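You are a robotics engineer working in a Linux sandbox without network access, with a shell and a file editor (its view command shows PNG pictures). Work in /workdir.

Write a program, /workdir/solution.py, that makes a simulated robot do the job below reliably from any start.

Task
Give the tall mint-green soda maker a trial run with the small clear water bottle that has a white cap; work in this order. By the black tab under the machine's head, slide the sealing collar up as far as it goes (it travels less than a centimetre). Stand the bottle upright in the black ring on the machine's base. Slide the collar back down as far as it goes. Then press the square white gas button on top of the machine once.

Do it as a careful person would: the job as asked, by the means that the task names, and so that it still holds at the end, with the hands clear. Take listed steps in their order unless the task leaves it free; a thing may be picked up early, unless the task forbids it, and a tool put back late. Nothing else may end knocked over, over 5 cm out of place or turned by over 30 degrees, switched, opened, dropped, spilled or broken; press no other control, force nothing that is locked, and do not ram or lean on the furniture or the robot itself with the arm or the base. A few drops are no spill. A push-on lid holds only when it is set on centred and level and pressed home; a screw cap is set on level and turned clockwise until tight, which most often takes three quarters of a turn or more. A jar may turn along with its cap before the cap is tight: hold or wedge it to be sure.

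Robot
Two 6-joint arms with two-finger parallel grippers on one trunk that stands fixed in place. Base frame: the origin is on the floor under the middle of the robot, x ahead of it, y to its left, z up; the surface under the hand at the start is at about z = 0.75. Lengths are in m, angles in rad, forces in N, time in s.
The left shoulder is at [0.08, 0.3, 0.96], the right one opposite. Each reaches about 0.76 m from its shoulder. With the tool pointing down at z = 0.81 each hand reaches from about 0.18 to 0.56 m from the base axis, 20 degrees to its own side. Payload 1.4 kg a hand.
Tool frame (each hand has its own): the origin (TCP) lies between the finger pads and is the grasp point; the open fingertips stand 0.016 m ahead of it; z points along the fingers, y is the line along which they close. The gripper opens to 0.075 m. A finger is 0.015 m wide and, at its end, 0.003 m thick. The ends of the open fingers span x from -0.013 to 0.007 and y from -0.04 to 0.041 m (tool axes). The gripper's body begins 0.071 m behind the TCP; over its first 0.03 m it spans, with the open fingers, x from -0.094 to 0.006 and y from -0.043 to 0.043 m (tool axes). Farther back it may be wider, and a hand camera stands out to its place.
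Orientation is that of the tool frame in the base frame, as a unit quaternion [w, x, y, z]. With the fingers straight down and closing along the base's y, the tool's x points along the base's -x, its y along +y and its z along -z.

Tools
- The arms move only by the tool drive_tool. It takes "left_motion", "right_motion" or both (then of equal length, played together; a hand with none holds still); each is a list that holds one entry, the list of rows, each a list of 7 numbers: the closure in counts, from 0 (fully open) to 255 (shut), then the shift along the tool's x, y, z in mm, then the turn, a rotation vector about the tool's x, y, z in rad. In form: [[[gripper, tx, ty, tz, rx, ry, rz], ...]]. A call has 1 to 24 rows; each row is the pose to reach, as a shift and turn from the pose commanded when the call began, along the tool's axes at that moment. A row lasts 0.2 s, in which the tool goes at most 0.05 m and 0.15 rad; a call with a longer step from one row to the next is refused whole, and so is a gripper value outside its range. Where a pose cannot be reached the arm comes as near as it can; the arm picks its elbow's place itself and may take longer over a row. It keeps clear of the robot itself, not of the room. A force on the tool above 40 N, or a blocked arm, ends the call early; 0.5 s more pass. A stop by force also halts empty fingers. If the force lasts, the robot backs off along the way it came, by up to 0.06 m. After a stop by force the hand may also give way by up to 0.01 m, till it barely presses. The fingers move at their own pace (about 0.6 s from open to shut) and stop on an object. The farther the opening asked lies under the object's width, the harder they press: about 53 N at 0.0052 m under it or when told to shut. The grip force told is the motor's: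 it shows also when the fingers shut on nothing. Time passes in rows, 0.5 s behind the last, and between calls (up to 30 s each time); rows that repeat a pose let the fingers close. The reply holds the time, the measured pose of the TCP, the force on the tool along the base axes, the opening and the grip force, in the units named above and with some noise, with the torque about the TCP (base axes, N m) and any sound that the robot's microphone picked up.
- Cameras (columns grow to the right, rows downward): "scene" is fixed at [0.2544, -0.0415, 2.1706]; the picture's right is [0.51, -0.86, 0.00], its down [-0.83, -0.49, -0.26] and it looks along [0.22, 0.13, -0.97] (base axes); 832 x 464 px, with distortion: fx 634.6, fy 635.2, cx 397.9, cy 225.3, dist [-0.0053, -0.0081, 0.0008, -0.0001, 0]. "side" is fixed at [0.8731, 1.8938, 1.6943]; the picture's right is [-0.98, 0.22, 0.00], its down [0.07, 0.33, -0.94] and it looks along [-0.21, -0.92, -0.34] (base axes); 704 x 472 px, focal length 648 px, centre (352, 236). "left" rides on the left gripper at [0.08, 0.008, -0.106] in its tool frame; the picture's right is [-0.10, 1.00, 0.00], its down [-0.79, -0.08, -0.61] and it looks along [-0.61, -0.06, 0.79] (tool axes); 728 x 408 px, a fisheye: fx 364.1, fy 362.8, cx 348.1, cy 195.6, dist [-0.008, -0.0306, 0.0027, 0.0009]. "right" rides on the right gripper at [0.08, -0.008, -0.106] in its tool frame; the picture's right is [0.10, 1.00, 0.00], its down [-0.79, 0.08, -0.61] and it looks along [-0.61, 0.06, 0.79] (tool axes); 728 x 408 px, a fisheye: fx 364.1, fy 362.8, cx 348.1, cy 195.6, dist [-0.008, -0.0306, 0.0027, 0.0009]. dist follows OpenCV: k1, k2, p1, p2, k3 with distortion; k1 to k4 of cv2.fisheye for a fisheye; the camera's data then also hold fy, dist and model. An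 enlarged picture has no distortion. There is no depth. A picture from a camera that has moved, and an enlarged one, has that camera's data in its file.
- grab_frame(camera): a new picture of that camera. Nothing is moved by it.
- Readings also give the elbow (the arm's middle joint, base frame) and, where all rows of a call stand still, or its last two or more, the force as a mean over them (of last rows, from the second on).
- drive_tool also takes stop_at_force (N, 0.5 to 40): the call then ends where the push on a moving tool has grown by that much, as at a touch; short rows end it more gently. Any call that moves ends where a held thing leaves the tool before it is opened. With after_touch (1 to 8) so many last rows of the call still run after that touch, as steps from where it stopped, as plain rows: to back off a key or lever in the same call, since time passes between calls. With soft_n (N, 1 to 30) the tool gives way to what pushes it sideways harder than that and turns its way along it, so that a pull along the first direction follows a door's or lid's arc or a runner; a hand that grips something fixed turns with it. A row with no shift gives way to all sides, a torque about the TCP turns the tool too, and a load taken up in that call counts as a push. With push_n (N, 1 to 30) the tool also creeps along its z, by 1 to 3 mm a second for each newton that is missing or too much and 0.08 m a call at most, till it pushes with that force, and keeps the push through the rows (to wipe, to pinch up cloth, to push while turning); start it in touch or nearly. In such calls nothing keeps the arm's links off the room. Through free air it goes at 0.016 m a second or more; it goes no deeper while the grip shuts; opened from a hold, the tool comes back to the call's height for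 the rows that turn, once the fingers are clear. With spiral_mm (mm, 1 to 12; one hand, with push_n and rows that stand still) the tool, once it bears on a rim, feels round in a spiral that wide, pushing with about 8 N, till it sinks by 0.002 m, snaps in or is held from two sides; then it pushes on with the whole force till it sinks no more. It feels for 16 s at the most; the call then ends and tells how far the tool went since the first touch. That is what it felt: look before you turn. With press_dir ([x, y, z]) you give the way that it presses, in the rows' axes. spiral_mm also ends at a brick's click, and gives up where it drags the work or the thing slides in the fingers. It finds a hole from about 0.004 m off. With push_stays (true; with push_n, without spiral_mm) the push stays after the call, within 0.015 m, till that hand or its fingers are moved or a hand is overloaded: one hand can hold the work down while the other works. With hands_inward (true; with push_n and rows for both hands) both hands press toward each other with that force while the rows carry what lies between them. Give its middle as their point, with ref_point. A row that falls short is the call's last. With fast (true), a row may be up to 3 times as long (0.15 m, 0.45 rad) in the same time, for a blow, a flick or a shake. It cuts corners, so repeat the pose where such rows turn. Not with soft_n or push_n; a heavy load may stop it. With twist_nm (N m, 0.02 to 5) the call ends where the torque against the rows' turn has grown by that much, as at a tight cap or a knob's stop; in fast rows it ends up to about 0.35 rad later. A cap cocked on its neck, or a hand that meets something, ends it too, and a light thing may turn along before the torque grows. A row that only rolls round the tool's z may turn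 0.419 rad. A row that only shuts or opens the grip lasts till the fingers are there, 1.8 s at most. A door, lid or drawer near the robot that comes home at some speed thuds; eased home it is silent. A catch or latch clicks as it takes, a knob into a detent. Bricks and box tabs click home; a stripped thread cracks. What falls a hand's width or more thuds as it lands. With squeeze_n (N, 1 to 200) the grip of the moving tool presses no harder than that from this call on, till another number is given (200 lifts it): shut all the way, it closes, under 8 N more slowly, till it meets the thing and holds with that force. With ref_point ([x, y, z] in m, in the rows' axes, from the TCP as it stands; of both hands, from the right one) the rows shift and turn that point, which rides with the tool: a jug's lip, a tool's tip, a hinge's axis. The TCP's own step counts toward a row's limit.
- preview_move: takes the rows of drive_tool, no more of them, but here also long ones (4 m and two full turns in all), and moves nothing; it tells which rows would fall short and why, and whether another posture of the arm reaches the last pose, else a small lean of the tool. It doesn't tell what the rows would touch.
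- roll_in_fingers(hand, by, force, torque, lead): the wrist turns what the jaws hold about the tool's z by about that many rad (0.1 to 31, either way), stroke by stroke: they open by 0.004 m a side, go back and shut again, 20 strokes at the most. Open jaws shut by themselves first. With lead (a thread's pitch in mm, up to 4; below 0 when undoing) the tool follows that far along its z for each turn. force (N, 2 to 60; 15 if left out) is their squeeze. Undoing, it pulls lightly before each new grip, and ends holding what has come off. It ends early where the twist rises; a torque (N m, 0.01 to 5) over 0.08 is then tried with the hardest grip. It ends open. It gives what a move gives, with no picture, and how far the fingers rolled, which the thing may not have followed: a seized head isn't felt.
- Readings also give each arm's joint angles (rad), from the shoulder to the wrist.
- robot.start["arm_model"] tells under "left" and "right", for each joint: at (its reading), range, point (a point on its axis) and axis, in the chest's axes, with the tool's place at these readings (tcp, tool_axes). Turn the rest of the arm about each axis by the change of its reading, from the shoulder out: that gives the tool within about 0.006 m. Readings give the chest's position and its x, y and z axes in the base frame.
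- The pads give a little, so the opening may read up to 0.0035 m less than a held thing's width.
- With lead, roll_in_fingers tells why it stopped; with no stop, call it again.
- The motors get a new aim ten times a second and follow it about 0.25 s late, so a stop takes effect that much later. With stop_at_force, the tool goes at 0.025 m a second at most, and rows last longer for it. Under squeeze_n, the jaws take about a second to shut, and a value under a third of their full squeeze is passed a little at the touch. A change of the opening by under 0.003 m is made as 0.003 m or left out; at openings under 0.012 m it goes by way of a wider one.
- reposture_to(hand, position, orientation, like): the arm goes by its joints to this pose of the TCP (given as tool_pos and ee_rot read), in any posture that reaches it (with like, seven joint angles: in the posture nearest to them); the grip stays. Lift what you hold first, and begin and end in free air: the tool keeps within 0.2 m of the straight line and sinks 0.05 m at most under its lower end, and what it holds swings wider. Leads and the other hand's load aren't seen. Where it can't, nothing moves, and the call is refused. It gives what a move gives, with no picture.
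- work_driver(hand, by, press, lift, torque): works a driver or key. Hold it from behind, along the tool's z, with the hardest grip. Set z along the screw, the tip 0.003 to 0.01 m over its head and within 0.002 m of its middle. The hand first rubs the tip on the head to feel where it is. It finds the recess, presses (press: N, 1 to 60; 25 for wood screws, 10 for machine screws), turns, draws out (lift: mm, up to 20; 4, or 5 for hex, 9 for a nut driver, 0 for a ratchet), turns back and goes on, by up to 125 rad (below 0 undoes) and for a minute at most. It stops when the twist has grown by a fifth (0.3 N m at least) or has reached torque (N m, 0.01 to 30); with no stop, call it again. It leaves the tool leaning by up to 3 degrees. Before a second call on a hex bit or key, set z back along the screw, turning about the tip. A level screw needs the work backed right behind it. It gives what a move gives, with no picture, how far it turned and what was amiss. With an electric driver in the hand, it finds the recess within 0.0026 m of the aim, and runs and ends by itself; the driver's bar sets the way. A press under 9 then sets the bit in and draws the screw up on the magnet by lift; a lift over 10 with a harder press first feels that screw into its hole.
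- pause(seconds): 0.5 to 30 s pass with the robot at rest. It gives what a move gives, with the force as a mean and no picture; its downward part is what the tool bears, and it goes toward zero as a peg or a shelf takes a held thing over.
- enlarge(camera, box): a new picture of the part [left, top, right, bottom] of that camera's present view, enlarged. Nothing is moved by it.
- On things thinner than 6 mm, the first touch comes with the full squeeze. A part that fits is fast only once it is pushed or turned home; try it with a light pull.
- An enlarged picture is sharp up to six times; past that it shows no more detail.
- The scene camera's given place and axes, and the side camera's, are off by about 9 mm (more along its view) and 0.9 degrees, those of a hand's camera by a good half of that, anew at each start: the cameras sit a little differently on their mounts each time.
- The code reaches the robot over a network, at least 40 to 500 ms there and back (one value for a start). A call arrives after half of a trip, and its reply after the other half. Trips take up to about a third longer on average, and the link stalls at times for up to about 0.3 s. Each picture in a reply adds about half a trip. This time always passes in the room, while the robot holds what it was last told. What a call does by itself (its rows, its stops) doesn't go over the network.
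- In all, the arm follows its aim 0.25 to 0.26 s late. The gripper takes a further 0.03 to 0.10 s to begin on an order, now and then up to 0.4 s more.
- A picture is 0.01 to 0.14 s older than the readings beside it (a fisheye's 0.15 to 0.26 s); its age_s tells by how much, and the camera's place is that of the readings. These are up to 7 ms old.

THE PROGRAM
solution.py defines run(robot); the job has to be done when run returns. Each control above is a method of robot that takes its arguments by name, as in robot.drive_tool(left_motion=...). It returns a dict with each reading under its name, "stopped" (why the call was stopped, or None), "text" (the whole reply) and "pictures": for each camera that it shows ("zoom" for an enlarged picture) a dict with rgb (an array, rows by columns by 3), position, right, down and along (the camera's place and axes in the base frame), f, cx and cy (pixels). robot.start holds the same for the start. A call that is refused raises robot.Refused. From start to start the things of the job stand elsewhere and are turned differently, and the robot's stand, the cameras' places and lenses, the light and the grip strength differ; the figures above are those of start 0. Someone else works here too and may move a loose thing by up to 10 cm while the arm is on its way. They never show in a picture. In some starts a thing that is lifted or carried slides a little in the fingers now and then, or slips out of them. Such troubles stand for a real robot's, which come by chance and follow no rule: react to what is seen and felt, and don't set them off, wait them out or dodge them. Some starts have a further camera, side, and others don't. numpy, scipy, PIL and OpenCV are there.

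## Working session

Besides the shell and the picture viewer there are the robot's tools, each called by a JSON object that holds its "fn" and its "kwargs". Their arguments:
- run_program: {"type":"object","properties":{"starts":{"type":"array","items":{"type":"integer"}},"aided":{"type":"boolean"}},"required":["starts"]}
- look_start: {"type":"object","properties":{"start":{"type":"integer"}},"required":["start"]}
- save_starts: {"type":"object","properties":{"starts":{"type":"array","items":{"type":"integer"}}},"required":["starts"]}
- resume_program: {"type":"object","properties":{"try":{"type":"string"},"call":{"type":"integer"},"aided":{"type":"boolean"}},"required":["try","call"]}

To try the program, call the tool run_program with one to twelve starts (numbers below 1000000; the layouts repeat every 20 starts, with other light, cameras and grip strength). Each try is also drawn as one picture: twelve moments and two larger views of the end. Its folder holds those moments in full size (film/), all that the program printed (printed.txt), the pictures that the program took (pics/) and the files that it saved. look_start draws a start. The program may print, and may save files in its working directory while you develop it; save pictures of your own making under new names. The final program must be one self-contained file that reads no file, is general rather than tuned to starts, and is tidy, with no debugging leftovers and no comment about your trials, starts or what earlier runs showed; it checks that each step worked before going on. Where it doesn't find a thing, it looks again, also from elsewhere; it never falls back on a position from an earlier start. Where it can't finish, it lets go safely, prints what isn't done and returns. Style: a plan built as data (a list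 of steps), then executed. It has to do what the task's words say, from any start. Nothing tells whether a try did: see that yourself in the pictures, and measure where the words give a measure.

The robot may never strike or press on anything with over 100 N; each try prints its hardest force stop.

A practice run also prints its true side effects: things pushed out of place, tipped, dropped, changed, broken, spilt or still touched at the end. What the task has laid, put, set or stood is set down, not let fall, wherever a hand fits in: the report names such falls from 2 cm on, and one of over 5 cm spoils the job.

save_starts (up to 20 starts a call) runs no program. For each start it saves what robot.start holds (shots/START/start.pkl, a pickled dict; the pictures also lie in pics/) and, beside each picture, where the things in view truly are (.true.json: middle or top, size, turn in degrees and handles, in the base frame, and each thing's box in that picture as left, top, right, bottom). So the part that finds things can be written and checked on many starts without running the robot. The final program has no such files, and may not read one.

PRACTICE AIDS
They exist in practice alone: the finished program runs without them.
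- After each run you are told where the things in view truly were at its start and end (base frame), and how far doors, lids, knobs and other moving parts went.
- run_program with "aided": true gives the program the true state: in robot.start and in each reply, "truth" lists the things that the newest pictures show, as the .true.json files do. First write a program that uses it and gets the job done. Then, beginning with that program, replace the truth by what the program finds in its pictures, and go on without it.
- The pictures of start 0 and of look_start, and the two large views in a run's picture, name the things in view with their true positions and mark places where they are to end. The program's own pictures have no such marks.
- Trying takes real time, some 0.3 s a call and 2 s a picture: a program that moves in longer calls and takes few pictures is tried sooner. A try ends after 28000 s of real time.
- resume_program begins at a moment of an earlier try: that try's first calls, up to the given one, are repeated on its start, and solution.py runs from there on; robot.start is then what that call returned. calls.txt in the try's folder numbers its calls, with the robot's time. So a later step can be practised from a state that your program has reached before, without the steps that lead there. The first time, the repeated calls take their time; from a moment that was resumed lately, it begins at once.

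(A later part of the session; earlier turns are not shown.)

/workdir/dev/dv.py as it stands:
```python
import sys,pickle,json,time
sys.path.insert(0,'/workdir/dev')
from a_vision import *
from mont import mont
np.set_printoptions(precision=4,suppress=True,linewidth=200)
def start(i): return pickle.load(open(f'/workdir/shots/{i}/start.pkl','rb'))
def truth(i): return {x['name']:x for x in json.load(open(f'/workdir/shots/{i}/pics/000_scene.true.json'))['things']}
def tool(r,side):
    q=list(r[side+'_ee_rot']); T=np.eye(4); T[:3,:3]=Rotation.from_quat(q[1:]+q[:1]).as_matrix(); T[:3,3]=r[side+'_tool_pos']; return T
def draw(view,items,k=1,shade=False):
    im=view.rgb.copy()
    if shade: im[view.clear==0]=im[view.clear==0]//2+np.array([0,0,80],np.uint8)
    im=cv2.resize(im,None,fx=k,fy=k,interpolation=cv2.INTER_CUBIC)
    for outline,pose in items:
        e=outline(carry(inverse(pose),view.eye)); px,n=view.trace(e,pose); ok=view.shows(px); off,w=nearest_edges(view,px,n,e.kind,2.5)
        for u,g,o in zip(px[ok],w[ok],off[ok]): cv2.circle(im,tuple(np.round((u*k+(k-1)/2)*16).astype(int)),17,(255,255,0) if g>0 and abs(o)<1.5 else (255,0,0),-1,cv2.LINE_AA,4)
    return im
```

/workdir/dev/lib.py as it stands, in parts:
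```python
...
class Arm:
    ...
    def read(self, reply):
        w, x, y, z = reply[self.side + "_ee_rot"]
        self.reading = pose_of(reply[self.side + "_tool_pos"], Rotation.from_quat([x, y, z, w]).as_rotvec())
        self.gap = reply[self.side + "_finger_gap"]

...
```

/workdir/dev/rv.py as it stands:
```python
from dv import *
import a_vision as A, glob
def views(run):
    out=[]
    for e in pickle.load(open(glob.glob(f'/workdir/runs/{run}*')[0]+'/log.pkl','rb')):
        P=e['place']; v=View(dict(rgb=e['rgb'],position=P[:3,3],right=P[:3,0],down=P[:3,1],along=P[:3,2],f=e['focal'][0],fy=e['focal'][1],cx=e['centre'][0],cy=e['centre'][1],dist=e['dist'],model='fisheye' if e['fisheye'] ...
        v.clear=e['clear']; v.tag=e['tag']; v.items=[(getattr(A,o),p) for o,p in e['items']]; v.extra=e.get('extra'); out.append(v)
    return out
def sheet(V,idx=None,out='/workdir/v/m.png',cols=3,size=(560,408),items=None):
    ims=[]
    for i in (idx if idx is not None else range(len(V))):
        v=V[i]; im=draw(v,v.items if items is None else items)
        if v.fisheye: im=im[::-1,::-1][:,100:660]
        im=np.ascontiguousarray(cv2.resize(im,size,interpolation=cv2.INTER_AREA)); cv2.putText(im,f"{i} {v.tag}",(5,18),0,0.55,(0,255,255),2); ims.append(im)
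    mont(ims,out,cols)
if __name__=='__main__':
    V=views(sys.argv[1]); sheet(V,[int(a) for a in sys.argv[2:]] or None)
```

{"fn": "run_program", "kwargs": {"starts": [0,13], "aided": true}}

```text
start 0: the program ran to its end; ended at 226 s after 238 calls; force stops 0; side effects: none; picture: runs/012_start0/film.png
truly, at the start (base frame, m): soda maker sealing collar middle [0.586, 0.13, 1.002], slid to 0.0075 (shut 0.0, open 0.008); spring water bottle middle [0.606, -0.01, 0.85], turned -125.0 degrees; soda maker stand top [0.6, 0.13, 0.764], turned -90.0 degrees; soda maker gas button middle [0.61, 0.13, 1.088], slid to -0.0 (shut 0.0, open 0.004); red napkin middle [0.45, -0.35, 0.752], its own corners [[0.526, -0.427, 0.751], [0.527, -0.42, 0.752], [0.521, -0.422, 0.753], [0.52, -0.423, 0.754]], 26% lying open; red napkin middle [0.449, 0.551, 0.75], its own corners [[0.605, 0.393, 0.751], [0.607, 0.694, 0.755], [0.303, 0.703, 0.751], [0.301, 0.401, 0.751]], 100% lying open; soda maker middle [0.65, 0.13, 0.922], turned -90.0 degrees; chewable vitamin tablet middle [0.72, 0.372, 0.757], turned 90.0 degrees; chewable vitamin tablet middle [0.72, 0.4, 0.757], turned 90.0 degrees; little tablet dish middle [0.72, 0.4, 0.756], turned 90.0 degrees; chewable vitamin tablet middle [0.72, 0.428, 0.757], turned 90.0 degrees; sunday pill box lid middle [0.713, 0.536, 0.778], turned to -0.0 degrees (shut 0.0, open 110.0); saturday pill box lid middle [0.713, 0.574, 0.778], turned to -0.0 degrees (shut 0.0, open 110.0)
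truly, at the end (base frame, m): soda maker sealing collar middle [0.586, 0.13, 1.002], slid to 0.0075 (shut 0.0, open 0.008); spring water bottle middle [0.598, 0.132, 0.864], turned -108.0 degrees; soda maker stand top [0.6, 0.13, 0.764], turned -90.0 degrees; soda maker gas button middle [0.61, 0.13, 1.089], slid to -0.0 (shut 0.0, open 0.004); soda maker middle [0.65, 0.13, 0.922], turned -90.0 degrees; red napkin middle [0.45, -0.35, 0.752], its own corners [[0.526, -0.427, 0.751], [0.527, -0.42, 0.752], [0.521, -0.422, 0.753], [0.52, -0.423, 0.754]], 26% lying open
truly, parts that move: soda maker sealing collar slides from 0 (shut) to 8 (open) mm: 7.5 at the start, -0 to 7.5 on the way, 7.5 at the end; soda maker gas button slides from 0 (shut) to 4 (open) mm: -0 at the start, -0 to 4 on the way, -0 at the end; sunday pill box lid turns from 0 (shut) to 110 (open) degrees: -0 at the start, -0 to -0 on the way, -0 at the end; saturday pill box lid turns from 0 (shut) to 110 (open) degrees: -0 at the start, -0 to -0 on the way, -0 at the end; friday pill box lid turns from 0 (shut) to 110 (open) degrees: -0 at the start, -0 to -0 on the way, -0 at the end; radio volume knob turns from 0 (shut) to 270 (open) degrees: 0 at the start, 0 to 0 on the way, 0 at the end; radio tuning knob turns from 0 (shut) to 270 (open) degrees: 0 at the start, 0 to 0 on the way, 0 at the end; thursday pill box lid turns from 0 (shut) to 110 (open) degrees: -0 at the start, -0 to -0 on the way, -0 at the end
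0 Done: find the soda maker
82 Done: slide the collar up
155 Done: stand the bottle in the ring
199 Done: slide the collar down
226 Done: press the gas button

start 13: the program ran to its end; ended at 113 s after 121 calls; force stops 0; side effects: spring water bottle is still touched; picture: runs/012_start13/film.png
truly, at the start (base frame, m): soda maker sealing collar middle [0.536, 0.03, 1.002], slid to 0.0075 (shut 0.0, open 0.008); spring water bottle middle [0.529, -0.179, 0.85], turned -10.0 degrees; soda maker stand top [0.55, 0.03, 0.764], turned -90.0 degrees; soda maker gas button middle [0.56, 0.03, 1.088], slid to -0.0 (shut 0.0, open 0.004); red napkin middle [0.4, -0.45, 0.752], its own corners [[0.476, -0.527, 0.751], [0.477, -0.52, 0.752], [0.471, -0.522, 0.753], [0.47, -0.523, 0.754]], 26% lying open; red napkin middle [0.399, 0.451, 0.75], its own corners [[0.555, 0.293, 0.751], [0.557, 0.594, 0.755], [0.253, 0.603, 0.751], [0.251, 0.301, 0.751]], 100% lying open; chewable vitamin tablet middle [0.67, 0.3, 0.757], turned 90.0 degrees; chewable vitamin tablet middle [0.67, 0.272, 0.757], turned 90.0 degrees; chewable vitamin tablet middle [0.67, 0.328, 0.757], turned 90.0 degrees; little tablet dish middle [0.67, 0.3, 0.756], turned 90.0 degrees; sunday pill box lid middle [0.663, 0.436, 0.778], turned to -0.0 degrees (shut 0.0, open 110.0); saturday pill box lid middle [0.663, 0.474, 0.778], turned to -0.0 degrees (shut 0.0, open 110.0); soda maker middle [0.6, 0.03, 0.922], turned -90.0 degrees; friday pill box lid middle [0.663, 0.512, 0.778], turned to -0.0 degrees (shut 0.0, open 110.0); thursday pill box lid middle [0.663, 0.55, 0.778], turned to -0.0 degrees (shut 0.0, open 110.0); weekly pill box middle [0.67, 0.55, 0.763],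 turned -90.0 degrees
truly, at the end (base frame, m): soda maker sealing collar middle [0.536, 0.031, 1.01], slid to 0.0 (shut 0.0, open 0.008); spring water bottle middle [0.445, -0.088, 0.861], turned 23.0 degrees; soda maker stand top [0.55, 0.03, 0.764], turned -90.0 degrees; soda maker gas button middle [0.56, 0.03, 1.089], slid to -0.0 (shut 0.0, open 0.004); soda maker middle [0.6, 0.03, 0.922], turned -90.0 degrees; chewable vitamin tablet middle [0.67, 0.272, 0.757], turned 90.0 degrees; chewable vitamin tablet middle [0.67, 0.3, 0.757], turned 90.0 degrees; little tablet dish middle [0.67, 0.3, 0.756], turned 90.0 degrees; red napkin middle [0.399, 0.451, 0.75], its own corners [[0.555, 0.293, 0.751], [0.557, 0.594, 0.755], [0.253, 0.603, 0.751], [0.251, 0.301, 0.751]], 100% lying open; sunday pill box lid middle [0.663, 0.436, 0.778], turned to -0.0 degrees (shut 0.0, open 110.0); saturday pill box lid middle [0.663, 0.474, 0.778], turned to -0.0 degrees (shut 0.0, open 110.0); radio tuning knob middle [0.831, -0.099, 0.806], turned to 0.0 degrees (shut 0.0, open 270.0); radio volume knob middle [0.831, -0.052, 0.806], turned to 0.0 degrees (shut 0.0, open 270.0); red napkin middle [0.4, -0.45, 0.752], its own corners [[0.476, -0.527, 0.751], [0.477, -0.52, 0.752], [0.471, -0.522, 0.753], [0.47, -0.523, 0.754]], 26% lying open; friday pill box lid middle [0.663, 0.512, 0.778], turned to -0.0 degrees (shut 0.0, open 110.0); radio middle [0.882, 0.0, 0.846], turned -90.0 degrees
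truly, parts that move: soda maker sealing collar slides from 0 (shut) to 8 (open) mm: 7.5 at the start, -0 to 7.5 on the way, 0 at the end; soda maker gas button slides from 0 (shut) to 4 (open) mm: -0 at the start, -0 to -0 on the way, -0 at the end; sunday pill box lid turns from 0 (shut) to 110 (open) degrees: -0 at the start, -0 to -0 on the way, -0 at the end; saturday pill box lid turns from 0 (shut) to 110 (open) degrees: -0 at the start, -0 to -0 on the way, -0 at the end; friday pill box lid turns from 0 (shut) to 110 (open) degrees: -0 at the start, -0 to -0 on the way, -0 at the end; thursday pill box lid turns from 0 (shut) to 110 (open) degrees: -0 at the start, -0 to -0 on the way, -0 at the end; radio volume knob turns from 0 (shut) to 270 (open) degrees: 0 at the start, 0 to 0 on the way, 0 at the end; radio tuning knob turns from 0 (shut) to 270 (open) degrees: 0 at the start, 0 to 0 on the way, 0 at the end
0 Done: find the soda maker
74 Done: slide the collar up
113 Trouble: stand the bottle in the ring: the right hand doesn't get to its place
```

```bash
cd /workdir; cut -c1-250 runs/012_start0/trace.txt | sed 's/  */ /g; s/M=\[[^]]*\]//' | head -170
```

```text
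 view 0 scene machine share 0.69 hits 164 
 view 0 scene machine share 0.26 hits 65 
 view 0 scene machine share 0.14 hits 23 
#1 0 r leave grip [-190.6 -434. 119.9] F [-0. 0. 0.] gap 0.0751 col=7.5  B=[ 6. -140. -14.]/0
#1 0 l leave grip [-203. 166.8 120.8] F [-1. -1. 0.] gap 0.0751 col=7.5  B=[ 6. -140. -14.]/0
>>> Done: find the soda maker
#3 5 l slide_collar/hold_base travel [-96.4 141.8 134.9] miss [ 1.6 -1.1 2.9] 0.8 drag [ -6 8 4 -2 -11 -1] F [3. 1. 2.] gap 0.0751 col=7.5  B=[ 6. -140. -14.]/0
 view 1 l slide_collar/hold_base/locate machine share 0.76 hits 199 
 correct [-5.2 3.2 4.7] [-0.6 -1.6 -1.8] -> err [-5.2 3.2 4.7] [-0.6 -1.6 -1.8]
#6 8 l slide_collar/hold_base travel [-54.1 77.1 51.3] miss [-2. -0.1 4.3] 0.5 drag [ 1 13 -7 -8 9 6] F [-3. 1. 2.] gap 0.0751 col=7.5  B=[ 6. -140. -14.]/0
#8 12 l slide_collar/hold_base grip [-51. 77.6 50.4] F [-1. -0. 1.] gap 0.0 col=7.5  B=[ 6. -140. -14.]/0
 view 2 l slide_collar/hold_base/locate machine share 0.72 hits 143 
 correct [-0.9 -0.5 -1.5] [0. 0.2 0.4] -> err [-6.1 2.7 3.3] [-0.6 -1.4 -1.4]
#11 15 l slide_collar/hold_base/settle nudge [-10.2 21.6 28.9] miss [1.9 1.5 1.9] 0.4 drag [ 5 13 -6 -2 5 2] F [-5. 1. 2.] gap 0.0 col=7.5  B=[ 6. -140. -14.]/0
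#13 17 l slide_collar/hold_base nudge [-10.9 19.3 10.4] miss [ 1.1 -0.8 3.4] 0.4 drag [ 5 18 -5 -2 -2 -4] F [-3. 0. 2.] gap 0.0 col=7.5  B=[ 6. -140. -14.]/0
#15 19 l slide_collar/hold_base push [-10.7 20.5 9.2] load -5.0 rise -1.2 F [3. 0. 3.] gap 0.0 col=7.5  B=[ 6. -140. -14.]/0
#17 24 r slide_collar/face_tab travel [-160.6 -43.4 270.7] miss [-0.7 -3.3 0.7] 0.4 drag [ 2 15 -13 -12 6 -7] F [-2. -6. 1.] gap 0.0751 col=7.5  B=[ 6. -140. -14.]/0
 view 3 r slide_collar/face_tab/locate machine share 0.75 hits 221 
 correct [-19.3 1.7 5.7] [ 7. -1. -2.4] -> err [-19.3 1.7 5.7] [ 7. -1. -2.4]
 preview: right hand would fall short: row 1, 2 (row 1: the arm would meet the other arm; short by 0.024 m and 0.07 rad; no clear posture reaches the last pose from here; it does with the tool turned by [0.0, 0.035, 0.262] rad about the base axes)
 preview: right hand would fall short: row 1, 2 (row 1: the arm would meet the other arm; short by 0.013 m and 0.035 rad; no clear posture reaches the last pose from here; it does with the tool turned by [0.0, 0.035, 0.262] rad about the base axes)
 preview: right hand would fall short: row 2 (row 2: the arm would meet the other arm; short by 0.065 m and 0.0 rad; no clear posture reaches the last pose from here; it does with the tool turned by [0.017, -0.262, 0.035] rad about the base axes)
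#24 27 r slide_collar/face_tab travel [-117.1 -7.3 243.4] miss [-2.5 -1.5 4.4] 0.5 drag [ -3 18 -14 -4 -3 -8] F [1. 2. 0.] gap 0.0751 col=7.5  B=[ 6. -140. -14.]/0
 view 4 r slide_collar/face_tab/locate machine share 0.75 hits 207 
 correct [-2.1 -5.2 1.4] [-0.2 -0.2 0.7] -> err [-21.4 -3.5 7.2] [ 6.7 -1.1 -1.6]
 collar 0.1 col=7.5  B=[ 6. -140. -14.]/0
#27 29 r slide_collar grip [-119.2 -12.4 244.8] F [-3. -3. 2.] gap 0.0342 col=7.5  B=[ 6. -140. -14.]/0
#29 31 r slide_collar/settle nudge [-99.1 -5. 239.6] miss [ 0.7 -0.8 0.5] 0.2 drag [ -1 15 -15 12 -4 6] F [ -8. -10. 2.] gap 0.0342 col=7.5  B=[ 6. -140. -14.]/0
#31 32 r slide_collar/settle nudge [-60.9 0.1 239.9] miss [-0.9 0.1 0.8] 0.3 drag [ -3 19 -20 11 -4 -2] F [ -8. -11. 1.] gap 0.0342 col=7.5  B=[ 6. -140. -14.]/0
#33 35 r slide_collar grip [-60.4 0.8 239.6] F [-3. -4. 2.] gap 0.0055 col=7.5  B=[ 6. -140. -14.]/0
#35 36 r slide_collar/push_till_click push [-60.5 0.4 240.5] load 3.0 rise 0.9 F [ 2. 3. -3.] gap 0.0055 col=7.5  B=[ 6. -140. -14.]/0
#37 38 r slide_collar/push_till_click push [-60.6 0.3 241. ] load 5.0 rise 1.4 F [ 3. 6. -5.] gap 0.0055 col=7.5  B=[ 6. -140. -14.]/0
#39 39 r slide_collar/push_till_click push [-61.3 0.8 241.4] load 7.0 rise 1.8 F [ 2. 1. -5.] gap 0.0055 col=7.5  B=[ 6. -140. -14.]/0
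#41 41 r slide_collar/push_till_click push [-61. 0.4 241.7] load 9.0 rise 2.1 F [-1. -2. -7.] gap 0.0055 col=7.4  B=[ 6. -140. -14.]/0
#43 42 r slide_collar/push_till_click push [-60.8 0.2 242. ] load 11.0 rise 2.4 F [-0. -1. -9.] gap 0.0055 col=7.4  B=[ 6. -140. -14.]/0
#45 44 l slide_collar/push_till_click push [-11.2 20.7 8.4] load -7.0 rise -2.0 F [ 1. -1. 6.] gap 0.0 col=7.3  B=[ 6. -140. -14.]/0
#47 46 r slide_collar/push_till_click push [-60.7 -0.4 242.7] load 13.0 rise 3.1 F [ 0. 0. -11.] gap 0.0055 col=7.3  B=[ 6. -140. -14.]/0
#49 47 l slide_collar/push_till_click push [-11.5 20.5 7.7] load -9.0 rise -2.7 F [ 0. -0. 8.] gap 0.0 col=7.2  B=[ 6. -140. -14.]/0
#51 49 r slide_collar/push_till_click push [-60.5 -0.7 243.2] load 15.0 rise 3.6 F [ -3. -4. -14.] gap 0.0055 col=7.2  B=[ 6. -140. -14.]/0
#53 50 l slide_collar/push_till_click push [-11.8 20.4 7.2] load -11.0 rise -3.2 F [ 0. -0. 11.] gap 0.0 col=7.1  B=[ 6. -140. -14.]/0
#55 52 r slide_collar/push_till_click push [-60. -1.2 243.8] load 17.0 rise 4.2 F [ -4. -4. -15.] gap 0.0055 col=7.1  B=[ 6. -140. -14.]/0
#57 53 l slide_collar/push_till_click push [-12.3 20.7 7. ] load -13.0 rise -3.4 F [-1. 1. 12.] gap 0.0 col=7.0  B=[ 6. -140. -14.]/0
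 !! drive_tool ['heard: click']
#59 55 r slide_collar/push_till_click push [-59.5 -1.7 251.2] load 19.0 rise 11.6 F [ 0. 1. -18.] gap 0.0058 col=-0.0  B=[ 6. -140. -14.]/0
#61 57 l slide_collar/push_till_click push [-12.6 21. 6.1] load -15.0 rise -4.3 F [-0. -0. 13.] gap 0.0 col=-0.0  B=[ 6. -140. -14.]/0
#63 60 r slide_collar push [-60.8 0.7 247.2] load 0.0 rise -3.9 F [2. 3. 0.] gap 0.0058 col=0.0  B=[ 6. -140. -14.]/0
#65 62 r slide_collar/leave grip [-60.8 0.7 247.5] F [2. 3. 0.] gap 0.0296 col=0.0  B=[ 6. -140. -14.]/0
#67 64 r slide_collar/leave nudge [-114.9 -7.1 242.2] miss [ 0.6 -2.4 -5. ] 0.4 drag [ 5 -12 -4 -2 8 4] F [ 3. 2. -0.] gap 0.0296 col=0.0  B=[ 6. -140. -14.]/0
#69 66 r slide_collar/leave grip [-115.5 -8.2 244.5] F [ 4. 4. -1.] gap 0.0751 col=0.0  B=[ 6. -140. -14.]/0
 view 5 r slide_collar/locate machine share 0.75 hits 211 
 correct [ 2.1 -2.4 -0.6] [ 0. -0.2 -0.1] -> err [-19.3 -5.9 6.6] [ 6.7 -1.3 -1.7]
 collar 7.7 col=0.0  B=[ 6. -140. -14.]/0
#70 66 r leave grip [-113.4 -10.2 244.1] F [ 4. 4. -1.] gap 0.0751 col=0.0  B=[ 6. -140. -14.]/0
#72 68 r leave nudge [-160.2 -39.8 268.8] miss [-0.2 0.2 -1.2] 0.2 drag [ 4 -14 8 8 3 4] F [ 4. 7. -0.] gap 0.0751 col=0.0  B=[ 6. -140. -14.]/0
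#72 68 r leave grip [-160.2 -39.8 268.8] F [ 4. 7. -0.] gap 0.0751 col=0.0  B=[ 6. -140. -14.]/0
#74 72 r leave travel [-253.4 -435.3 275.9] miss [ 0.5 -0.6 -0.1] 0.6 drag [ 3 5 -6 9 0 -6] F [-3. 1. -3.] gap 0.0751 col=0.0  B=[ 6. -140. -14.]/0
#74 72 r leave grip [-253.4 -435.3 275.9] F [-3. 1. -3.] gap 0.0751 col=0.0  B=[ 6. -140. -14.]/0
#76 75 l leave push [-10.8 20.2 10.2] load 0.0 rise 4.4 F [-1. 0. -0.] gap 0.0 col=0.0  B=[ 6. -140. -14.]/0
#76 75 l leave grip [-10.8 20.2 10.2] F [-1. 0. -0.] gap 0.0 col=0.0  B=[ 6. -140. -14.]/0
#78 76 l leave nudge [-12.2 20.9 24.8] miss [-0.1 0.9 -2.2] 0.6 drag [ 4 -14 3 9 6 -7] F [ 4. 1. -3.] gap 0.0 col=0.0  B=[ 6. -140. -14.]/0
#78 76 l leave grip [-12.2 20.9 24.8] F [ 4. 1. -3.] gap 0.0 col=0.0  B=[ 6. -140. -14.]/0
#80 79 l leave nudge [-50.7 77.8 47.3] miss [1.4 0.4 0.3] 0.3 drag [ -4 -17 13 0 -7 -2] F [ 4. 0. -2.] gap 0.0 col=0.0  B=[ 6. -140. -14.]/0
#80 79 l leave grip [-50.7 77.8 47.3] F [ 4. 0. -2.] gap 0.0 col=0.0  B=[ 6. -140. -14.]/0
#82 80 l leave travel [-95.9 140.5 127.5] miss [ 2. -2.4 -4.5] 0.4 drag [ -8 -12 1 15 -7 -11] F [ 2. -0. -2.] gap 0.0 col=0.0  B=[ 6. -140. -14.]/0
#84 82 l leave grip [-97. 140. 127.1] F [ 4. 0. -2.] gap 0.0751 col=0.0  B=[ 6. -140. -14.]/0
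>>> Done: slide the collar up
#86 86 l stand_bottle travel [-62.8 136.4 135. ] miss [ 0.6 0.4 -5. ] 0.9 drag [ 4 -16 6 0 10 -3] F [7. 2. 1.] gap 0.0751 col=0.0  B=[ 6. -140. -14.]/0
 view 6 l stand_bottle/locate machine share 0.86 hits 148 
 correct [ 3.9 -0.4 -2.4] [-0.5 -0.1 0.2] -> err [-2.3 2.3 0.9] [-1.1 -1.5 -1.2]
#89 88 r stand_bottle/find_bottle travel [-253.4 -435.3 275.9] miss [ 0.5 -0.6 -0.1] 0.7 drag [ 2 5 -7 10 -2 -9] F [-2. 0. -3.] gap 0.0751 col=0.0  B=[ 6. -140. -14.]/0
 view 8 r stand_bottle/find_bottle/locate machine share 0.84 hits 108 
 correct [2.6 2.8 1.1] [-3.7 -1.4 -3. ] -> err [-16.7 -3.1 7.7] [ 3. -2.9 -4.6]
 found bottle [ 7.3 -139.6 -14. ] col=0.0  B=[ 6. -140. -14.]/0
#93 93 r stand_bottle/take_bottle travel [ -84.2 -193.9 110.1] miss [-2.9 -3.8 -0.9] 0.4 drag [ 6 10 -17 3 9 6] F [-3. -1. 2.] gap 0.0751 col=0.0  B=[ 6. -140. -14.]/0
 view 9 r stand_bottle/take_bottle/sight_bottle machine share 0.62 hits 96 
 correct [-4.3 2.7 6.2] [2.4 1.5 2.2] -> err [-21. -0.4 13.9] [ 5.4 -1.2 -2.5]
 view 9 r stand_bottle/take_bottle/sight_bottle bottle share 0.57 hits 41 mid [ 2.3 -142. -14.5] foot [ 2.1 -141.8 -14.5] lean 0.1 col=0.0  B=[ 6. -140. -14.]/0
#96 95 r stand_bottle/take_bottle/settle nudge [ -50.3 -170.2 83.5] miss [1.4 2.4 2.5] 0.4 drag [ 2 10 -8 -7 2 -9] F [-3. -2. 3.] gap 0.0751 col=0.0  B=[ 6. -140. -14.]/0
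#98 96 r stand_bottle/take_bottle/settle nudge [ -52.3 -173.5 79.6] miss [-0.7 -0.8 -1.4] 0.4 drag [-2 8 5 -3 -1 -2] F [0. 0. 1.] gap 0.0751 col=0.0  B=[ 6. -140. -14.]/0
 view 10 r stand_bottle/take_bottle/sight_bottle machine share 0.52 hits 72 
 correct [-1.3 -0.7 0.2] [ 0. -0.1 0.5] -> err [-22.3 -1.1 14.1] [ 5.4 -1.3 -2.1]
 view 10 r stand_bottle/take_bottle/sight_bottle bottle share 0.42 hits 35 mid [ 3. -143.3 -14.7] foot [ 2.5 -143. -14.7] lean 0.3 col=0.0  B=[ 6. -140. -14.]/0
#101 98 r stand_bottle/take_bottle/settle nudge [ -26. -160.1 84.5] miss [0.6 0. 3.5] 0.3 drag [ 0 15 -5 -2 8 6] F [-4. -2. 1.] gap 0.0751 col=0.0  B=[ 6. -140. -14.]/0
#103 100 r stand_bottle/take_bottle/settle nudge [ -27.9 -159.3 78.6] miss [-1.3 0.8 -2.4] 0.4 drag [ 0 12 -6 -5 8 6] F [-1. -0. 1.] gap 0.0751 col=0.0  B=[ 6. -140. -14.]/0
#105 101 r stand_bottle/take_bottle/settle nudge [ -25.9 -159.8 81.2] miss [0.7 0.3 0.2] 0.2 drag [ -1 -12 -3 -2 9 7] F [ 0. -0. -1.] gap 0.0751 col=0.0  B=[ 6. -140. -14.]/0
#107 103 r stand_bottle/take_bottle/settle nudge [ 10.3 -139.9 82.3] miss [ 0.4 -0.5 1.3] 0.7 drag [ 0 11 -11 16 1 2] F [-5. -2. 1.] gap 0.0751 col=0.0  B=[ 6. -140. -14.]/0
#109 104 r stand_bottle/take_bottle/settle nudge [ 10.2 -139.7 80.5] miss [ 0.3 -0.3 -0.5] 0.3 drag [ 1 10 -8 11 -5 -7] F [-5. -2. 1.] gap 0.0751 col=0.0  B=[ 6. -140. -14.]/0
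 view 11 r stand_bottle/take_bottle/sight_bottle machine share 0.57 hits 92 
 correct [ 0.8 -1.9 0.3] [-0.2 0.2 -0.4] -> err [-21.5 -3. 14.4] [ 5.2 -1.1 -2.5]
 view 11 r stand_bottle/take_bottle/sight_bottle bottle share 0.46 hits 16 mid [ -14.5 -144.6 -14.1] foot [ -14.5 -144.3 -14.1] lean 0.1 col=0.0  B=[ 6. -140. -14.]/0
#112 107 r stand_bottle/take_bottle grip [ 9.6 -138.8 80.5] F [-3. -1. 2.] gap 0.0592 col=0.0  B=[ 6. -140. -14.]/0
#114 109 r stand_bottle push [ 10. -138.3 81.8] load 3.3 rise 1.3 F [-1. -1. -3.] gap 0.0592 col=0.0  B=[ 6. -140. -14.]/0
#116 111 r stand_bottle/settle nudge [ 1.9 -142.7 85.7] miss [ -7.8 -3.7 -24.8] 3.8 drag [ 0 -34 -11 -30 3 -1] F [ 2. 1. -8.] gap 0.0592 col=0.0  B=[ -1. -144. -11.]/3
#118 112 r stand_bottle/settle nudge [ 8. -140.2 108.2] miss [-1.6 -1.3 -2.3] 0.7 drag [ 1 -32 -14 -43 2 -1] F [ 0. -0. -6.] gap 0.0592 col=0.0  B=[ 4. -142. 11.]/0
#120 115 r stand_bottle travel [-78. -97.1 85.4] miss [ -4. -7.2 -25.1] 4.0 drag [ 5 -34 2 -38 -6 -7] F [ 4. 2. -8.] gap 0.0592 col=0.0  B=[-79. -99. -11.]/4
#122 116 r stand_bottle/bring_to/settle nudge [-74.6 -91. 110.6] miss [-0.4 -1.2 0.1] 0.3 drag [ 6 -30 1 -39 -7 -2] F [ 0. -0. -7.] gap 0.0592 col=0.0  B=[-76. -93. 14.]/0
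 view 12 l bring_to/watch_bottle/locate machine share 0.87 hits 150 
 correct [ 0. -0. 0.1] [ 0. -0. -0.] -> err [-2.3 2.3 1. ] [-1. -1.5 -1.2]
 view 12 l bring_to/watch_bottle/locate bottle share 0.79 hits 40 mid [-76.3 -99.6 11.9] foot [ -75.3 -101.5 12. ] lean 1.2 col=0.0  B=[-76. -93. 14.]/0
#125 118 r stand_bottle/bring_to/settle nudge [-95.2 -93.7 112.5] miss [-1.4 0.1 -2.3] 0.5 drag [ 4 -32 2 -45 4 4] F [ 8. 5. -8.] gap 0.0592 col=0.0  B=[-97. -95. 16.]/1
#127 119 r stand_bottle/bring_to/settle nudge [-93.4 -96.2 113. ] miss [ 0.3 -2.5 -1.8] 0.4 drag [ -1 -32 -2 -46 2 7] F [ 4. 2. -7.] gap 0.0592 col=0.0  B=[-96. -96. 17.]/1
#129 120 r stand_bottle/bring_to/settle nudge [-94.8 -94. 115.4] miss [-1. -0.2 0.6] 0.1 drag [ 1 -28 -7 -45 -5 5] F [ 2. 1. -7.] gap 0.0592 col=0.0  B=[-97. -95. 19.]/1
 view 13 l bring_to/watch_bottle/locate machine share 0.87 hits 149 
 correct [0. 0. 0.1] [ 0. 0. -0.] -> err [-2.2 2.3 1.1] [-1. -1.5 -1.2]
 view 13 l bring_to/watch_bottle/locate bottle share 0.78 hits 25 mid [ -97.3 -104.4 15.4] foot [ -96.8 -105.7 15.5] lean 0.8 col=0.0  B=[-97. -95. 19.]/1
#132 124 r stand_bottle/bring_to/settle nudge [ -0.7 3.1 100.2] miss [ -3.4 -7.2 -15.9] 2.8 drag [ 6 16 -21 1 3 8] F [-8. -8. -2.] gap 0.0592 col=0.0  B=[ 1. -1. 1.]/5
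#134 126 r stand_bottle/bring_to/settle nudge [ -1.4 8.3 106.8] miss [-3.9 -2. -9.3] 1.8 drag [ 5 -19 -29 -38 3 6] F [-2. -2. -7.] gap 0.0592 col=0.0  B=[0. 5. 6.]/4
#136 127 r stand_bottle/bring_to/settle nudge [ 3. 11.2 116.9] miss [0.6 0.8 0.8] 0.2 drag [ 4 -21 -22 -39 1 -3] F [-0. -1. -5.] gap 0.0592 col=0.0  B=[ 4. 8. 16.]/3
 view 14 l bring_to/watch_bottle/locate machine share 0.66 hits 114 
 correct [ 0.3 -0.1 -0.3] [-0. 0. -0.] -> err [-2. 2.2 0.8] [-1.1 -1.5 -1.3]
 view 14 l bring_to/watch_bottle/locate bottle share 0.50 hits 49 mid [ 5.7 6. 15. ] foot [ 2. 5.1 15.1] lean 2.2 col=0.0  B=[ 4. 8. 16.]/3
#139 129 r stand_bottle/bring_to/settle nudge [ -8.6 2.7 100.2] miss [ -6. -2.3 -17.6] 2.2 drag [ 3 -33 -1 -48 3 -6] F [ 7. 6. -8.] gap 0.0592 col=0.0  B=[-8. -2. 1.]/2
#141 130 r stand_bottle/bring_to/settle nudge [ -3.7 2.1 109.8] miss [-1.1 -3.1 -8. ] 1.0 drag [ -1 -38 -19 -52 5 -7] F [-5. -3. -7.] gap 0.0592 col=0.0  B=[-6. -1. 11.]/1
#143 132 r stand_bottle/bring_to/settle nudge [ -2. 4.5 118.7] miss [ 0.7 -0.7 0.9] 0.4 drag [ 3 -36 -24 -44 0 -9] F [-6. -4. -7.] gap 0.0592 col=0.0  B=[-3. 1. 19.]/1
 view 15 l bring_to/watch_bottle/locate machine share 0.68 hits 117 
 correct [ 0. 0.1 -0.1] [-0.1 0. -0. ] -> err [-1.9 2.3 0.7] [-1.1 -1.4 -1.3]
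 view 15 l bring_to/watch_bottle/locate bottle share 0.58 hits 56 mid [-1.7 -3.4 17.9] foot [-1.7 -0.7 17.9] lean 1.5 col=0.0  B=[-3. 1. 20.]/1
#146 134 r stand_bottle/settle nudge [-1. 5.9 98.6] miss [-0.7 -1.9 -7. ] 1.8 drag [ 4 15 -4 -10 3 -3] F [-8. -5. -2.] gap 0.0592 col=0.0  B=[0. 1. 1.]/2
#148 136 r stand_bottle/settle nudge [-1.2 7. 99.1] miss [-0.9 -0.8 -6.5] 0.8 drag [ 3 -27 12 -28 -3 5] F [ 6. 5. -6.] gap 0.0592 col=0.0  B=[ 0. 2. -0.]/1
#150 137 r stand_bottle/settle nudge [-1.2 6.6 99.2] miss [-0.9 -1.2 -6.4] 0.6 drag [ 3 -34 8 -29 -6 6] F [ 5. 4. -7.] gap 0.0592 col=0.0  B=[-1. 2. -0.]/1
#152 139 r stand_bottle/settle nudge [ -1.5 6.8 103. ] miss [-1.2 -1. -2.6] 0.6 drag [ 2 -32 -14 -34 -10 7] F [ 4. 3. -8.] gap 0.0592 col=0.0  B=[-1. 2. 4.]/1
#154 140 r stand_bottle/settle nudge [-1.6 7.8 98.5] miss [-1.2 -0. -7.1] 0.7 drag [ 2 11 -10 -37 -6 5] F [-7. -5. -3.] gap 0.0592 col=0.0  B=[-2. 3. -0.]/1
#156 142 r stand_bottle/settle nudge [-1.4 7.4 99.5] miss [-1. -0.4 -6.1] 0.6 drag [ 2 -24 8 -39 6 3] F [ 4. 3. -8.] gap 0.0592 col=0.0  B=[-1. 3. -0.]/1
#158 144 r stand_bottle push [-1.3 5. 96.1] load -1.5 rise -3.4 F [-3. -3. 2.] gap 0.0592 col=0.0  B=[-1. 3. -0.]/0
 view 16 l stand_bottle/watch_bottle/locate machine share 0.69 hits 119 
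 correct [-0.1 0.1 -0.4] [-0.2 -0. -0. ] -> err [-2. 2.5 0.3] [-1.3 -1.5 -1.3]
 view 16 l stand_bottle/watch_bottle/locate bottle share 0.66 hits 74 mid [-0.8 0.5 -1.3] foot [-1.5 0. -1.3] lean 0.5 col=0.0  B=[-1. 3. -0.]/0
#161 145 r stand_bottle/leave push [-0.7 4.6 96.5] load 0.0 rise 0.4 F [-1. 1. -1.] gap 0.0592 col=0.0  B=[-1. 3. -0.]/0
#163 147 r stand_bottle/leave grip [-0.7 4.7 96.3] F [-4. -2. 1.] gap 0.0751 col=0.0  B=[-2. 2. -0.]/0
#165 149 r stand_bottle/leave nudge [-46.8 -45.9 101.3] miss [2.3 0.1 5.2] 1.3 drag [ -1 -13 2 -2 -7 -8] F [ 4. 4. -2.] gap 0.0751 col=0.0  B=[-2. 2. -0.]/0
#165 149 r stand_bottle/leave grip [-46.8 -45.9 101.3] F [ 4. 4. -2.] gap 0.0751 col=0.0  B=[-2. 2. -0.]/0
#167 151 r stand_bottle/leave nudge [-88.8 -89.2 129.3] miss [1.3 0.6 3.2] 0.8 drag [ -2 -12 4 -2 -6 -5] F [ 4. 4. -4.] gap 0.0751 col=0.0  B=[-2. 2. -0.]/0
#167 151 r stand_bottle/leave grip [-88.8 -89.2 129.3] F [ 4. 4. -4.] gap 0.0751 col=0.0  B=[-2. 2. -0.]/0
#169 155 r stand_bottle/leave travel [-255. -433.2 274.4] miss [-1.1 1.6 -1.6] 0.5 drag [-3 -2 -3 -2 3 -5] F [-2. 1. -3.] gap 0.0751 col=0.0  B=[-2. 2. -0.]/0
#169 155 r stand_bottle/leave grip [-255. -433.2 274.4] F [-2. 1. -3.] gap 0.0751 col=0.0  B=[-2. 2. -0.]/0
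 view 17 l stand_bottle/watch_bottle/locate machine share 0.72 hits 124 
 correct [-0.1 0.1 -0. ] [-0. -0. 0.] -> err [-2.1 2.6 0.3] [-1.3 -1.5 -1.2]
 view 17 l stand_bottle/watch_bottle/locate bottle share 0.73 hits 81 mid [-1.1 -0. -1.5] foot [-0.9 -0.1 -1.5] lean 0.1 col=0.0  B=[-2. 2. -0.]/0
#170 155 r leave grip [-255. -433.2 274.4] F [-2. 1. -3.] gap 0.0751 col=0.0  B=[-2. 2. -0.]/0
#170 155 l leave grip [-59. 136.2 131.6] F [4. 2. 0.] gap 0.0751 col=0.0  B=[-2. 2. -0.]/0
>>> Done: stand the bottle in the ring
#172 159 r slide_collar/face_tab travel [-159.8 -44. 271.6] miss [ 0.1 -4. 1.6] 0.4 drag [ 5 18 -17 -7 10 -3] F [-2. -5. 0.] gap 0.0751 col=0.0  B=[-2. 2. -0.]/0
 view 18 r slide_collar/face_tab/locate machine share 0.65 hits 191 
 correct [ 3.1 2.9 -7.9] [1.6 0.1 0.2] -> err [-18.3 -0.1 6.4] [ 6.7 -1. -2.3]
#176 162 r slide_collar/face_tab travel [-116.5 4.2 243.7] miss [-1.5 1.4 4.7] 0.7 drag [ -3 17 -10 -13 9 -6] F [ -6. -12. 2.] gap 0.0751 col=0.0  B=[-2. 2. -0.]/0
 view 19 r slide_collar/face_tab/locate machine share 0.62 hits 176 
 correct [-2.9 -3.8 -1.9] [-0.1 -0.8 1. ] -> err [-21.3 -3.9 4.6] [ 6.7 -1.7 -1.2]
 collar 7.6 col=0.0  B=[-2. 2. -0.]/0
#179 166 r slide_collar grip [-118.9 0.2 240.8] F [-3. -4. 1.] gap 0.036 col=0.0  B=[-2. 2. -0.]/0
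#181 167 r slide_collar/settle nudge [-99.7 2. 248.8] miss [ 0.3 -0.1 2.1] 0.2 drag [ -2 15 -10 14 -5 11] F [-4. -6. 2.] gap 0.036 col=0.0  B=[-2. 2. -0.]/0
#183 169 r slide_collar/settle nudge [-61.5 -1. 246.3] miss [-1.5 -1. -0.4] 0.3 drag [ -4 21 -25 25 -11 15] F [-8. -9. 2.] gap 0.036 col=0.0  B=[-2. 2. -0.]/0
#185 171 r slide_collar grip [-61.4 -0.6 247. ] F [-6. -9. 1.] gap 0.0055 col=0.6  B=[-2. 2. -0.]/0
#187 173 r slide_collar/push_till_click push [-61.8 -0.2 246.4] load -3.0 rise -0.6 F [-2. -2. 4.] gap 0.0055 col=0.6  B=[-2. 2. -0.]/0
#189 174 r slide_collar/push_till_click push [-61.7 -0. 246. ] load -5.0 rise -1.0 F [-3. -3. 5.] gap 0.0055 col=0.6  B=[-2. 2. -0.]/0
#191 176 r slide_collar/push_till_click push [-61.9 0.2 245.3] load -7.0 rise -1.7 F [-1. 2. 6.] gap 0.0055 col=0.6  B=[-2. 2. -0.]/0
#193 177 r slide_collar/push_till_click push [-61.8 0.2 244.9] load -9.0 rise -2.1 F [-2. -2. 9.] gap 0.0055 col=0.7  B=[-2. 2. -0.]/0
#195 179 r slide_collar/push_till_click push [-62.1 0.6 244.3] load -11.0 rise -2.7 F [-2. -2. 11.] gap 0.0055 col=0.7  B=[-2. 2. -0.]/0
#197 181 r slide_collar/push_till_click push [-62. 0.4 243.7] load -13.0 rise -3.3 F [-4. -5. 12.] gap 0.0055 col=0.7  B=[-2. 2. -0.]/0
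 !! drive_tool ['heard: click']
#199 182 r slide_collar/push_till_click push [-61.9 0.4 236.4] load -15.0 rise -10.6 F [-1. -0. 13.] gap 0.0055 col=7.5  B=[-2. 2. -0.]/0
#201 184 r slide_collar/push_till_click push [-62.2 0.8 235.7] load -17.0 rise -11.3 F [ 4. 4. 16.] gap 0.0055 col=7.5  B=[-2. 2. -0.]/0
#203 187 r slide_collar push [-62.1 -0. 239.9] load 0.0 rise 4.2 F [-3. -5. 0.] gap 0.0055 col=7.5  B=[-2. 2. -0.]/0
#205 189 r slide_collar/leave grip [-62.1 0.1 239.9] F [-4. -5. 0.] gap 0.0296 col=7.5  B=[-2. 2. -0.]/0
#207 191 r slide_collar/leave nudge [-116.3 1.1 235.5] miss [ 0.7 -1.4 -4.4] 0.2 drag [ 5 -17 8 -12 9 4] F [ 5. 8. -2.] gap 0.0296 col=7.5  B=[-2. 2. -0.]/0
#209 192 r slide_collar/leave grip [-116.6 0.5 235.7] F [ 4. 5. -1.] gap 0.0748 col=7.5  B=[-2. 2. -0.]/0
 view 20 r slide_collar/locate machine share 0.60 hits 177 
 correct [ 2.2 -1.8 -1.2] [ 0.1 -0.5 -0.4] -> err [-19. -5.7 3.3] [ 6.8 -2.2 -1.5]
 collar -0.3 col=7.5  B=[-2. 2. -0.]/0
#210 192 r leave grip [-114.3 -1.2 234.6] F [ 4. 5. -1.] gap 0.0748 col=7.5  B=[-2. 2. -0.]/0
#212 195 r leave nudge [-159.3 -40.9 271.2] miss [ 0.6 -0.9 1.2] 0.2 drag [ 6 -18 16 6 -8 6] F [ 3. 4. -0.] gap 0.0748 col=7.5  B=[-2. 2. -0.]/0
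```

```bash
cd /workdir/dev; python3 - <<'E'
s=open('rv.py').read()
s=s.replace("v.extra=e.get('extra')","v.e=e")
s=s.replace("if v.fisheye: im=im[::-1,::-1][:,100:660]","if v.fisheye: im=im[::-1,::-1]").replace("cols=3,size=(560,408)","cols=2,size=(728,408)")
open('rv.py','w').write(s)
E
python3 rv.py 012_start0 8 9 10 11 12 14 16 17; sed -n '/find_bottle/,$p' ../runs/012_start13/trace.txt | sed 's/  */ /g; s/M=\[[^]]*\]//' | cut -c1-220
```

```text
#79 80 r stand_bottle/find_bottle travel [-214. -330.6 272.9] miss [-1. 1.2 -3.1] 0.4 drag [ -8 13 -22 18 -10 -10] F [-3. 2. -3.] gap 0.075 col=0.0  B=[ -21. -209. -14.]/0
 view 8 r stand_bottle/find_bottle/locate machine share 0.83 hits 193 
 correct [-5.9 -4. 2.1] [ 6.1 -1. 3.7] -> err [-3.2 -2.9 1.8] [-0.8 -1.2 4.1]
 found bottle [ -19.3 -207.4 -14. ] col=0.0  B=[ -21. -209. -14.]/0
#83 84 r stand_bottle/take_bottle travel [-113.4 -235.8 114. ] miss [ 4.2 -1.4 3. ] 0.4 drag [11 3 13 -9 12 6] F [ 0. -1. 3.] gap 0.075 col=0.0  B=[ -21. -209. -14.]/0
 view 9 r stand_bottle/take_bottle/sight_bottle machine share 0.37 hits 68 
 view 9 r stand_bottle/take_bottle/sight_bottle bottle share 0.52 hits 38 mid [ -26.4 -205.2 -8.5] foot [ -29.2 -200.1 -8.4] lean 3.3 col=0.0  B=[ -21. -209. -14.]/0
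 correct [ 6.3 -0.6 -6.4] [-2.9 -1.6 -0.4] -> err [ 3.1 -3.6 -4.6] [-3.7 -2.7 3.7]
#86 86 r stand_bottle/take_bottle/settle nudge [ -75.7 -225.2 82.6] miss [ 3.4 -1.4 1.6] 0.4 drag [ 0 3 -3 -10 -2 5] F [-2. -0. 3.] gap 0.075 col=0.0  B=[ -21. -209. -14.]/0
#88 87 r stand_bottle/take_bottle/settle nudge [ -78.5 -224.4 81.1] miss [ 0.6 -0.6 0.1] 0.1 drag [ 7 -6 8 -7 8 5] F [ 2. 0. -0.] gap 0.075 col=0.0  B=[ -21. -209. -14.]/0
 view 10 r stand_bottle/take_bottle/sight_bottle machine share 0.70 hits 89 
 correct [-1.8 -3.9 -2.8] [-0.7 1.7 -1. ] -> err [ 1.3 -7.5 -7.4] [-4.4 -0.9 2.8]
 view 10 r stand_bottle/take_bottle/sight_bottle bottle share 0.48 hits 38 mid [ -11.3 -208.6 -14.6] foot [ -11.6 -207.8 -14.6] lean 0.5 col=0.0  B=[ -21. -209. -14.]/0
#91 89 r stand_bottle/take_bottle/settle nudge [ -43.2 -218.8 81.8] miss [ 0.9 -1.2 0.8] 0.4 drag [ -4 5 -5 7 -10 -4] F [-4. -0. 2.] gap 0.075 col=0.0  B=[ -21. -209. -14.]/0
#93 91 r stand_bottle/take_bottle/settle nudge [ -4.1 -205.5 82.3] miss [-0.5 1. 1.3] 0.4 drag [ -6 6 -9 15 -10 -2] F [-5. -2. -0.] gap 0.075 col=0.0  B=[ -21. -209. -14.]/0
 view 11 r stand_bottle/take_bottle/sight_bottle machine share 0.73 hits 158 
 correct [-2.7 -0.5 2.6] [-0.2 0.7 -0.3] -> err [-1.4 -8. -4.8] [-4.6 -0.2 2.6]
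 view 11 r stand_bottle/take_bottle/sight_bottle bottle share 0.46 hits 18 mid [ -0.3 -199.6 -14.9] foot [ -0.2 -199.7 -14.9] lean 0.1 col=0.0  B=[ -21. -209. -14.]/0
#96 94 r stand_bottle/take_bottle grip [ -7.6 -208.3 81.8] F [-3. -0. 2.] gap 0.0579 col=0.0  B=[ -22. -207. -14.]/0
#98 96 r stand_bottle push [ -6.4 -209.5 83.5] load 3.3 rise 1.7 F [-0. 1. -4.] gap 0.0579 col=0.0  B=[ -22. -207. -14.]/0
#100 98 r stand_bottle/settle nudge [ -13.1 -209.4 94.9] miss [ -5.5 -1. -16.9] 2.8 drag [ 2 -27 -10 -15 3 0] F [ 1. -0. -8.] gap 0.0579 col=0.0  B=[ -28. -209. -3.]/3
#102 99 r stand_bottle/settle nudge [ -8.3 -209. 107.3] miss [-0.7 -0.7 -4.5] 1.1 drag [ -2 -32 -4 -36 -6 1] F [-0. 1. -8.] gap 0.0579 col=0.0  B=[ -24. -208. 9.]/1
#104 100 r stand_bottle/settle nudge [ -7.2 -209.1 111.8] miss [ 0.4 -0.8 0. ] 0.3 drag [ 1 -29 9 -48 -1 2] F [ 3. 1. -9.] gap 0.0579 col=0.0  B=[ -23. -207. 13.]/0
#106 103 r stand_bottle travel [-100.7 -117. 96.5] miss [ -3.6 -3.3 -15.3] 3.1 drag [ 1 -20 0 -33 -7 -6] F [ 3. 0. -6.] gap 0.0574 col=0.0  B=[-112. -123. -7.]/1
#108 105 r stand_bottle/bring_to/settle nudge [ -97.6 -113.8 109.6] miss [-0.5 -0.1 -2.2] 0.4 drag [ -2 -24 -2 -32 -15 -3] F [ 2. 0. -9.] gap 0.0574 col=0.0  B=[-109. -120. 5.]/3
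 view 12 l bring_to/watch_bottle/locate machine share 0.87 hits 144 
 correct [ 0.1 -0.1 -0.1] [-0. 0. 0.] -> err [-4.8 1.9 2.7] [ 0.4 -2.1 0.3]
 view 12 l bring_to/watch_bottle/locate bottle share 0.55 hits 18 mid [-103.6 -104.8 13.1] foot [-106.5 -106.6 13.2] lean 1.9 col=0.0  B=[-109. -120. 5.]/3
#111 106 r stand_bottle/bring_to/settle nudge [ -94.9 -112.7 99.7] miss [ -5.4 -1.5 -12.8] 1.8 drag [ -3 -5 -15 -33 -12 0] F [-2. -0. -4.] gap 0.0574 col=0.0  B=[-106. -118. -5.]/3
#113 108 r stand_bottle/bring_to/settle nudge [ -87.5 -112.2 108. ] miss [ 2. -1.1 -4.5] 0.8 drag [ -2 -26 -9 -30 0 0] F [-1. 1. -9.] gap 0.0574 col=0.0  B=[-100. -117. 3.]/5
#115 109 r stand_bottle/bring_to/settle nudge [ -95.1 -114. 103.5] miss [-5.7 -2.8 -9. ] 2.8 drag [ -4 -16 0 -27 -13 -2] F [ 3. 1. -8.] gap 0.0574 col=0.0  B=[-107. -120. -1.]/2
#117 110 r stand_bottle/bring_to/settle nudge [ -93.6 -112.6 103.8] miss [-4.1 -1.4 -8.7] 1.5 drag [ -5 5 -13 -37 -12 -2] F [-2. 0. -3.] gap 0.0574 col=0.0  B=[-105. -118. -1.]/4
#119 112 r stand_bottle/bring_to/settle nudge [ -90.4 -111.8 108.3] miss [-0.9 -0.6 -4.2] 0.5 drag [ -4 -19 -15 -33 -11 -2] F [-3. -0. -7.] gap 0.0574 col=0.0  B=[-102. -116. 3.]/5
#121 113 r stand_bottle/bring_to/settle nudge [ -93.3 -112.7 101.7] miss [ -3.8 -1.5 -10.8] 2.9 drag [ -4 -22 -11 -29 -7 -1] F [ 0. 0. -9.] gap 0.0574 col=0.0  B=[-105. -118. -3.]/2
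>>> Trouble: stand the bottle in the ring: the right hand doesn't get to its place
```

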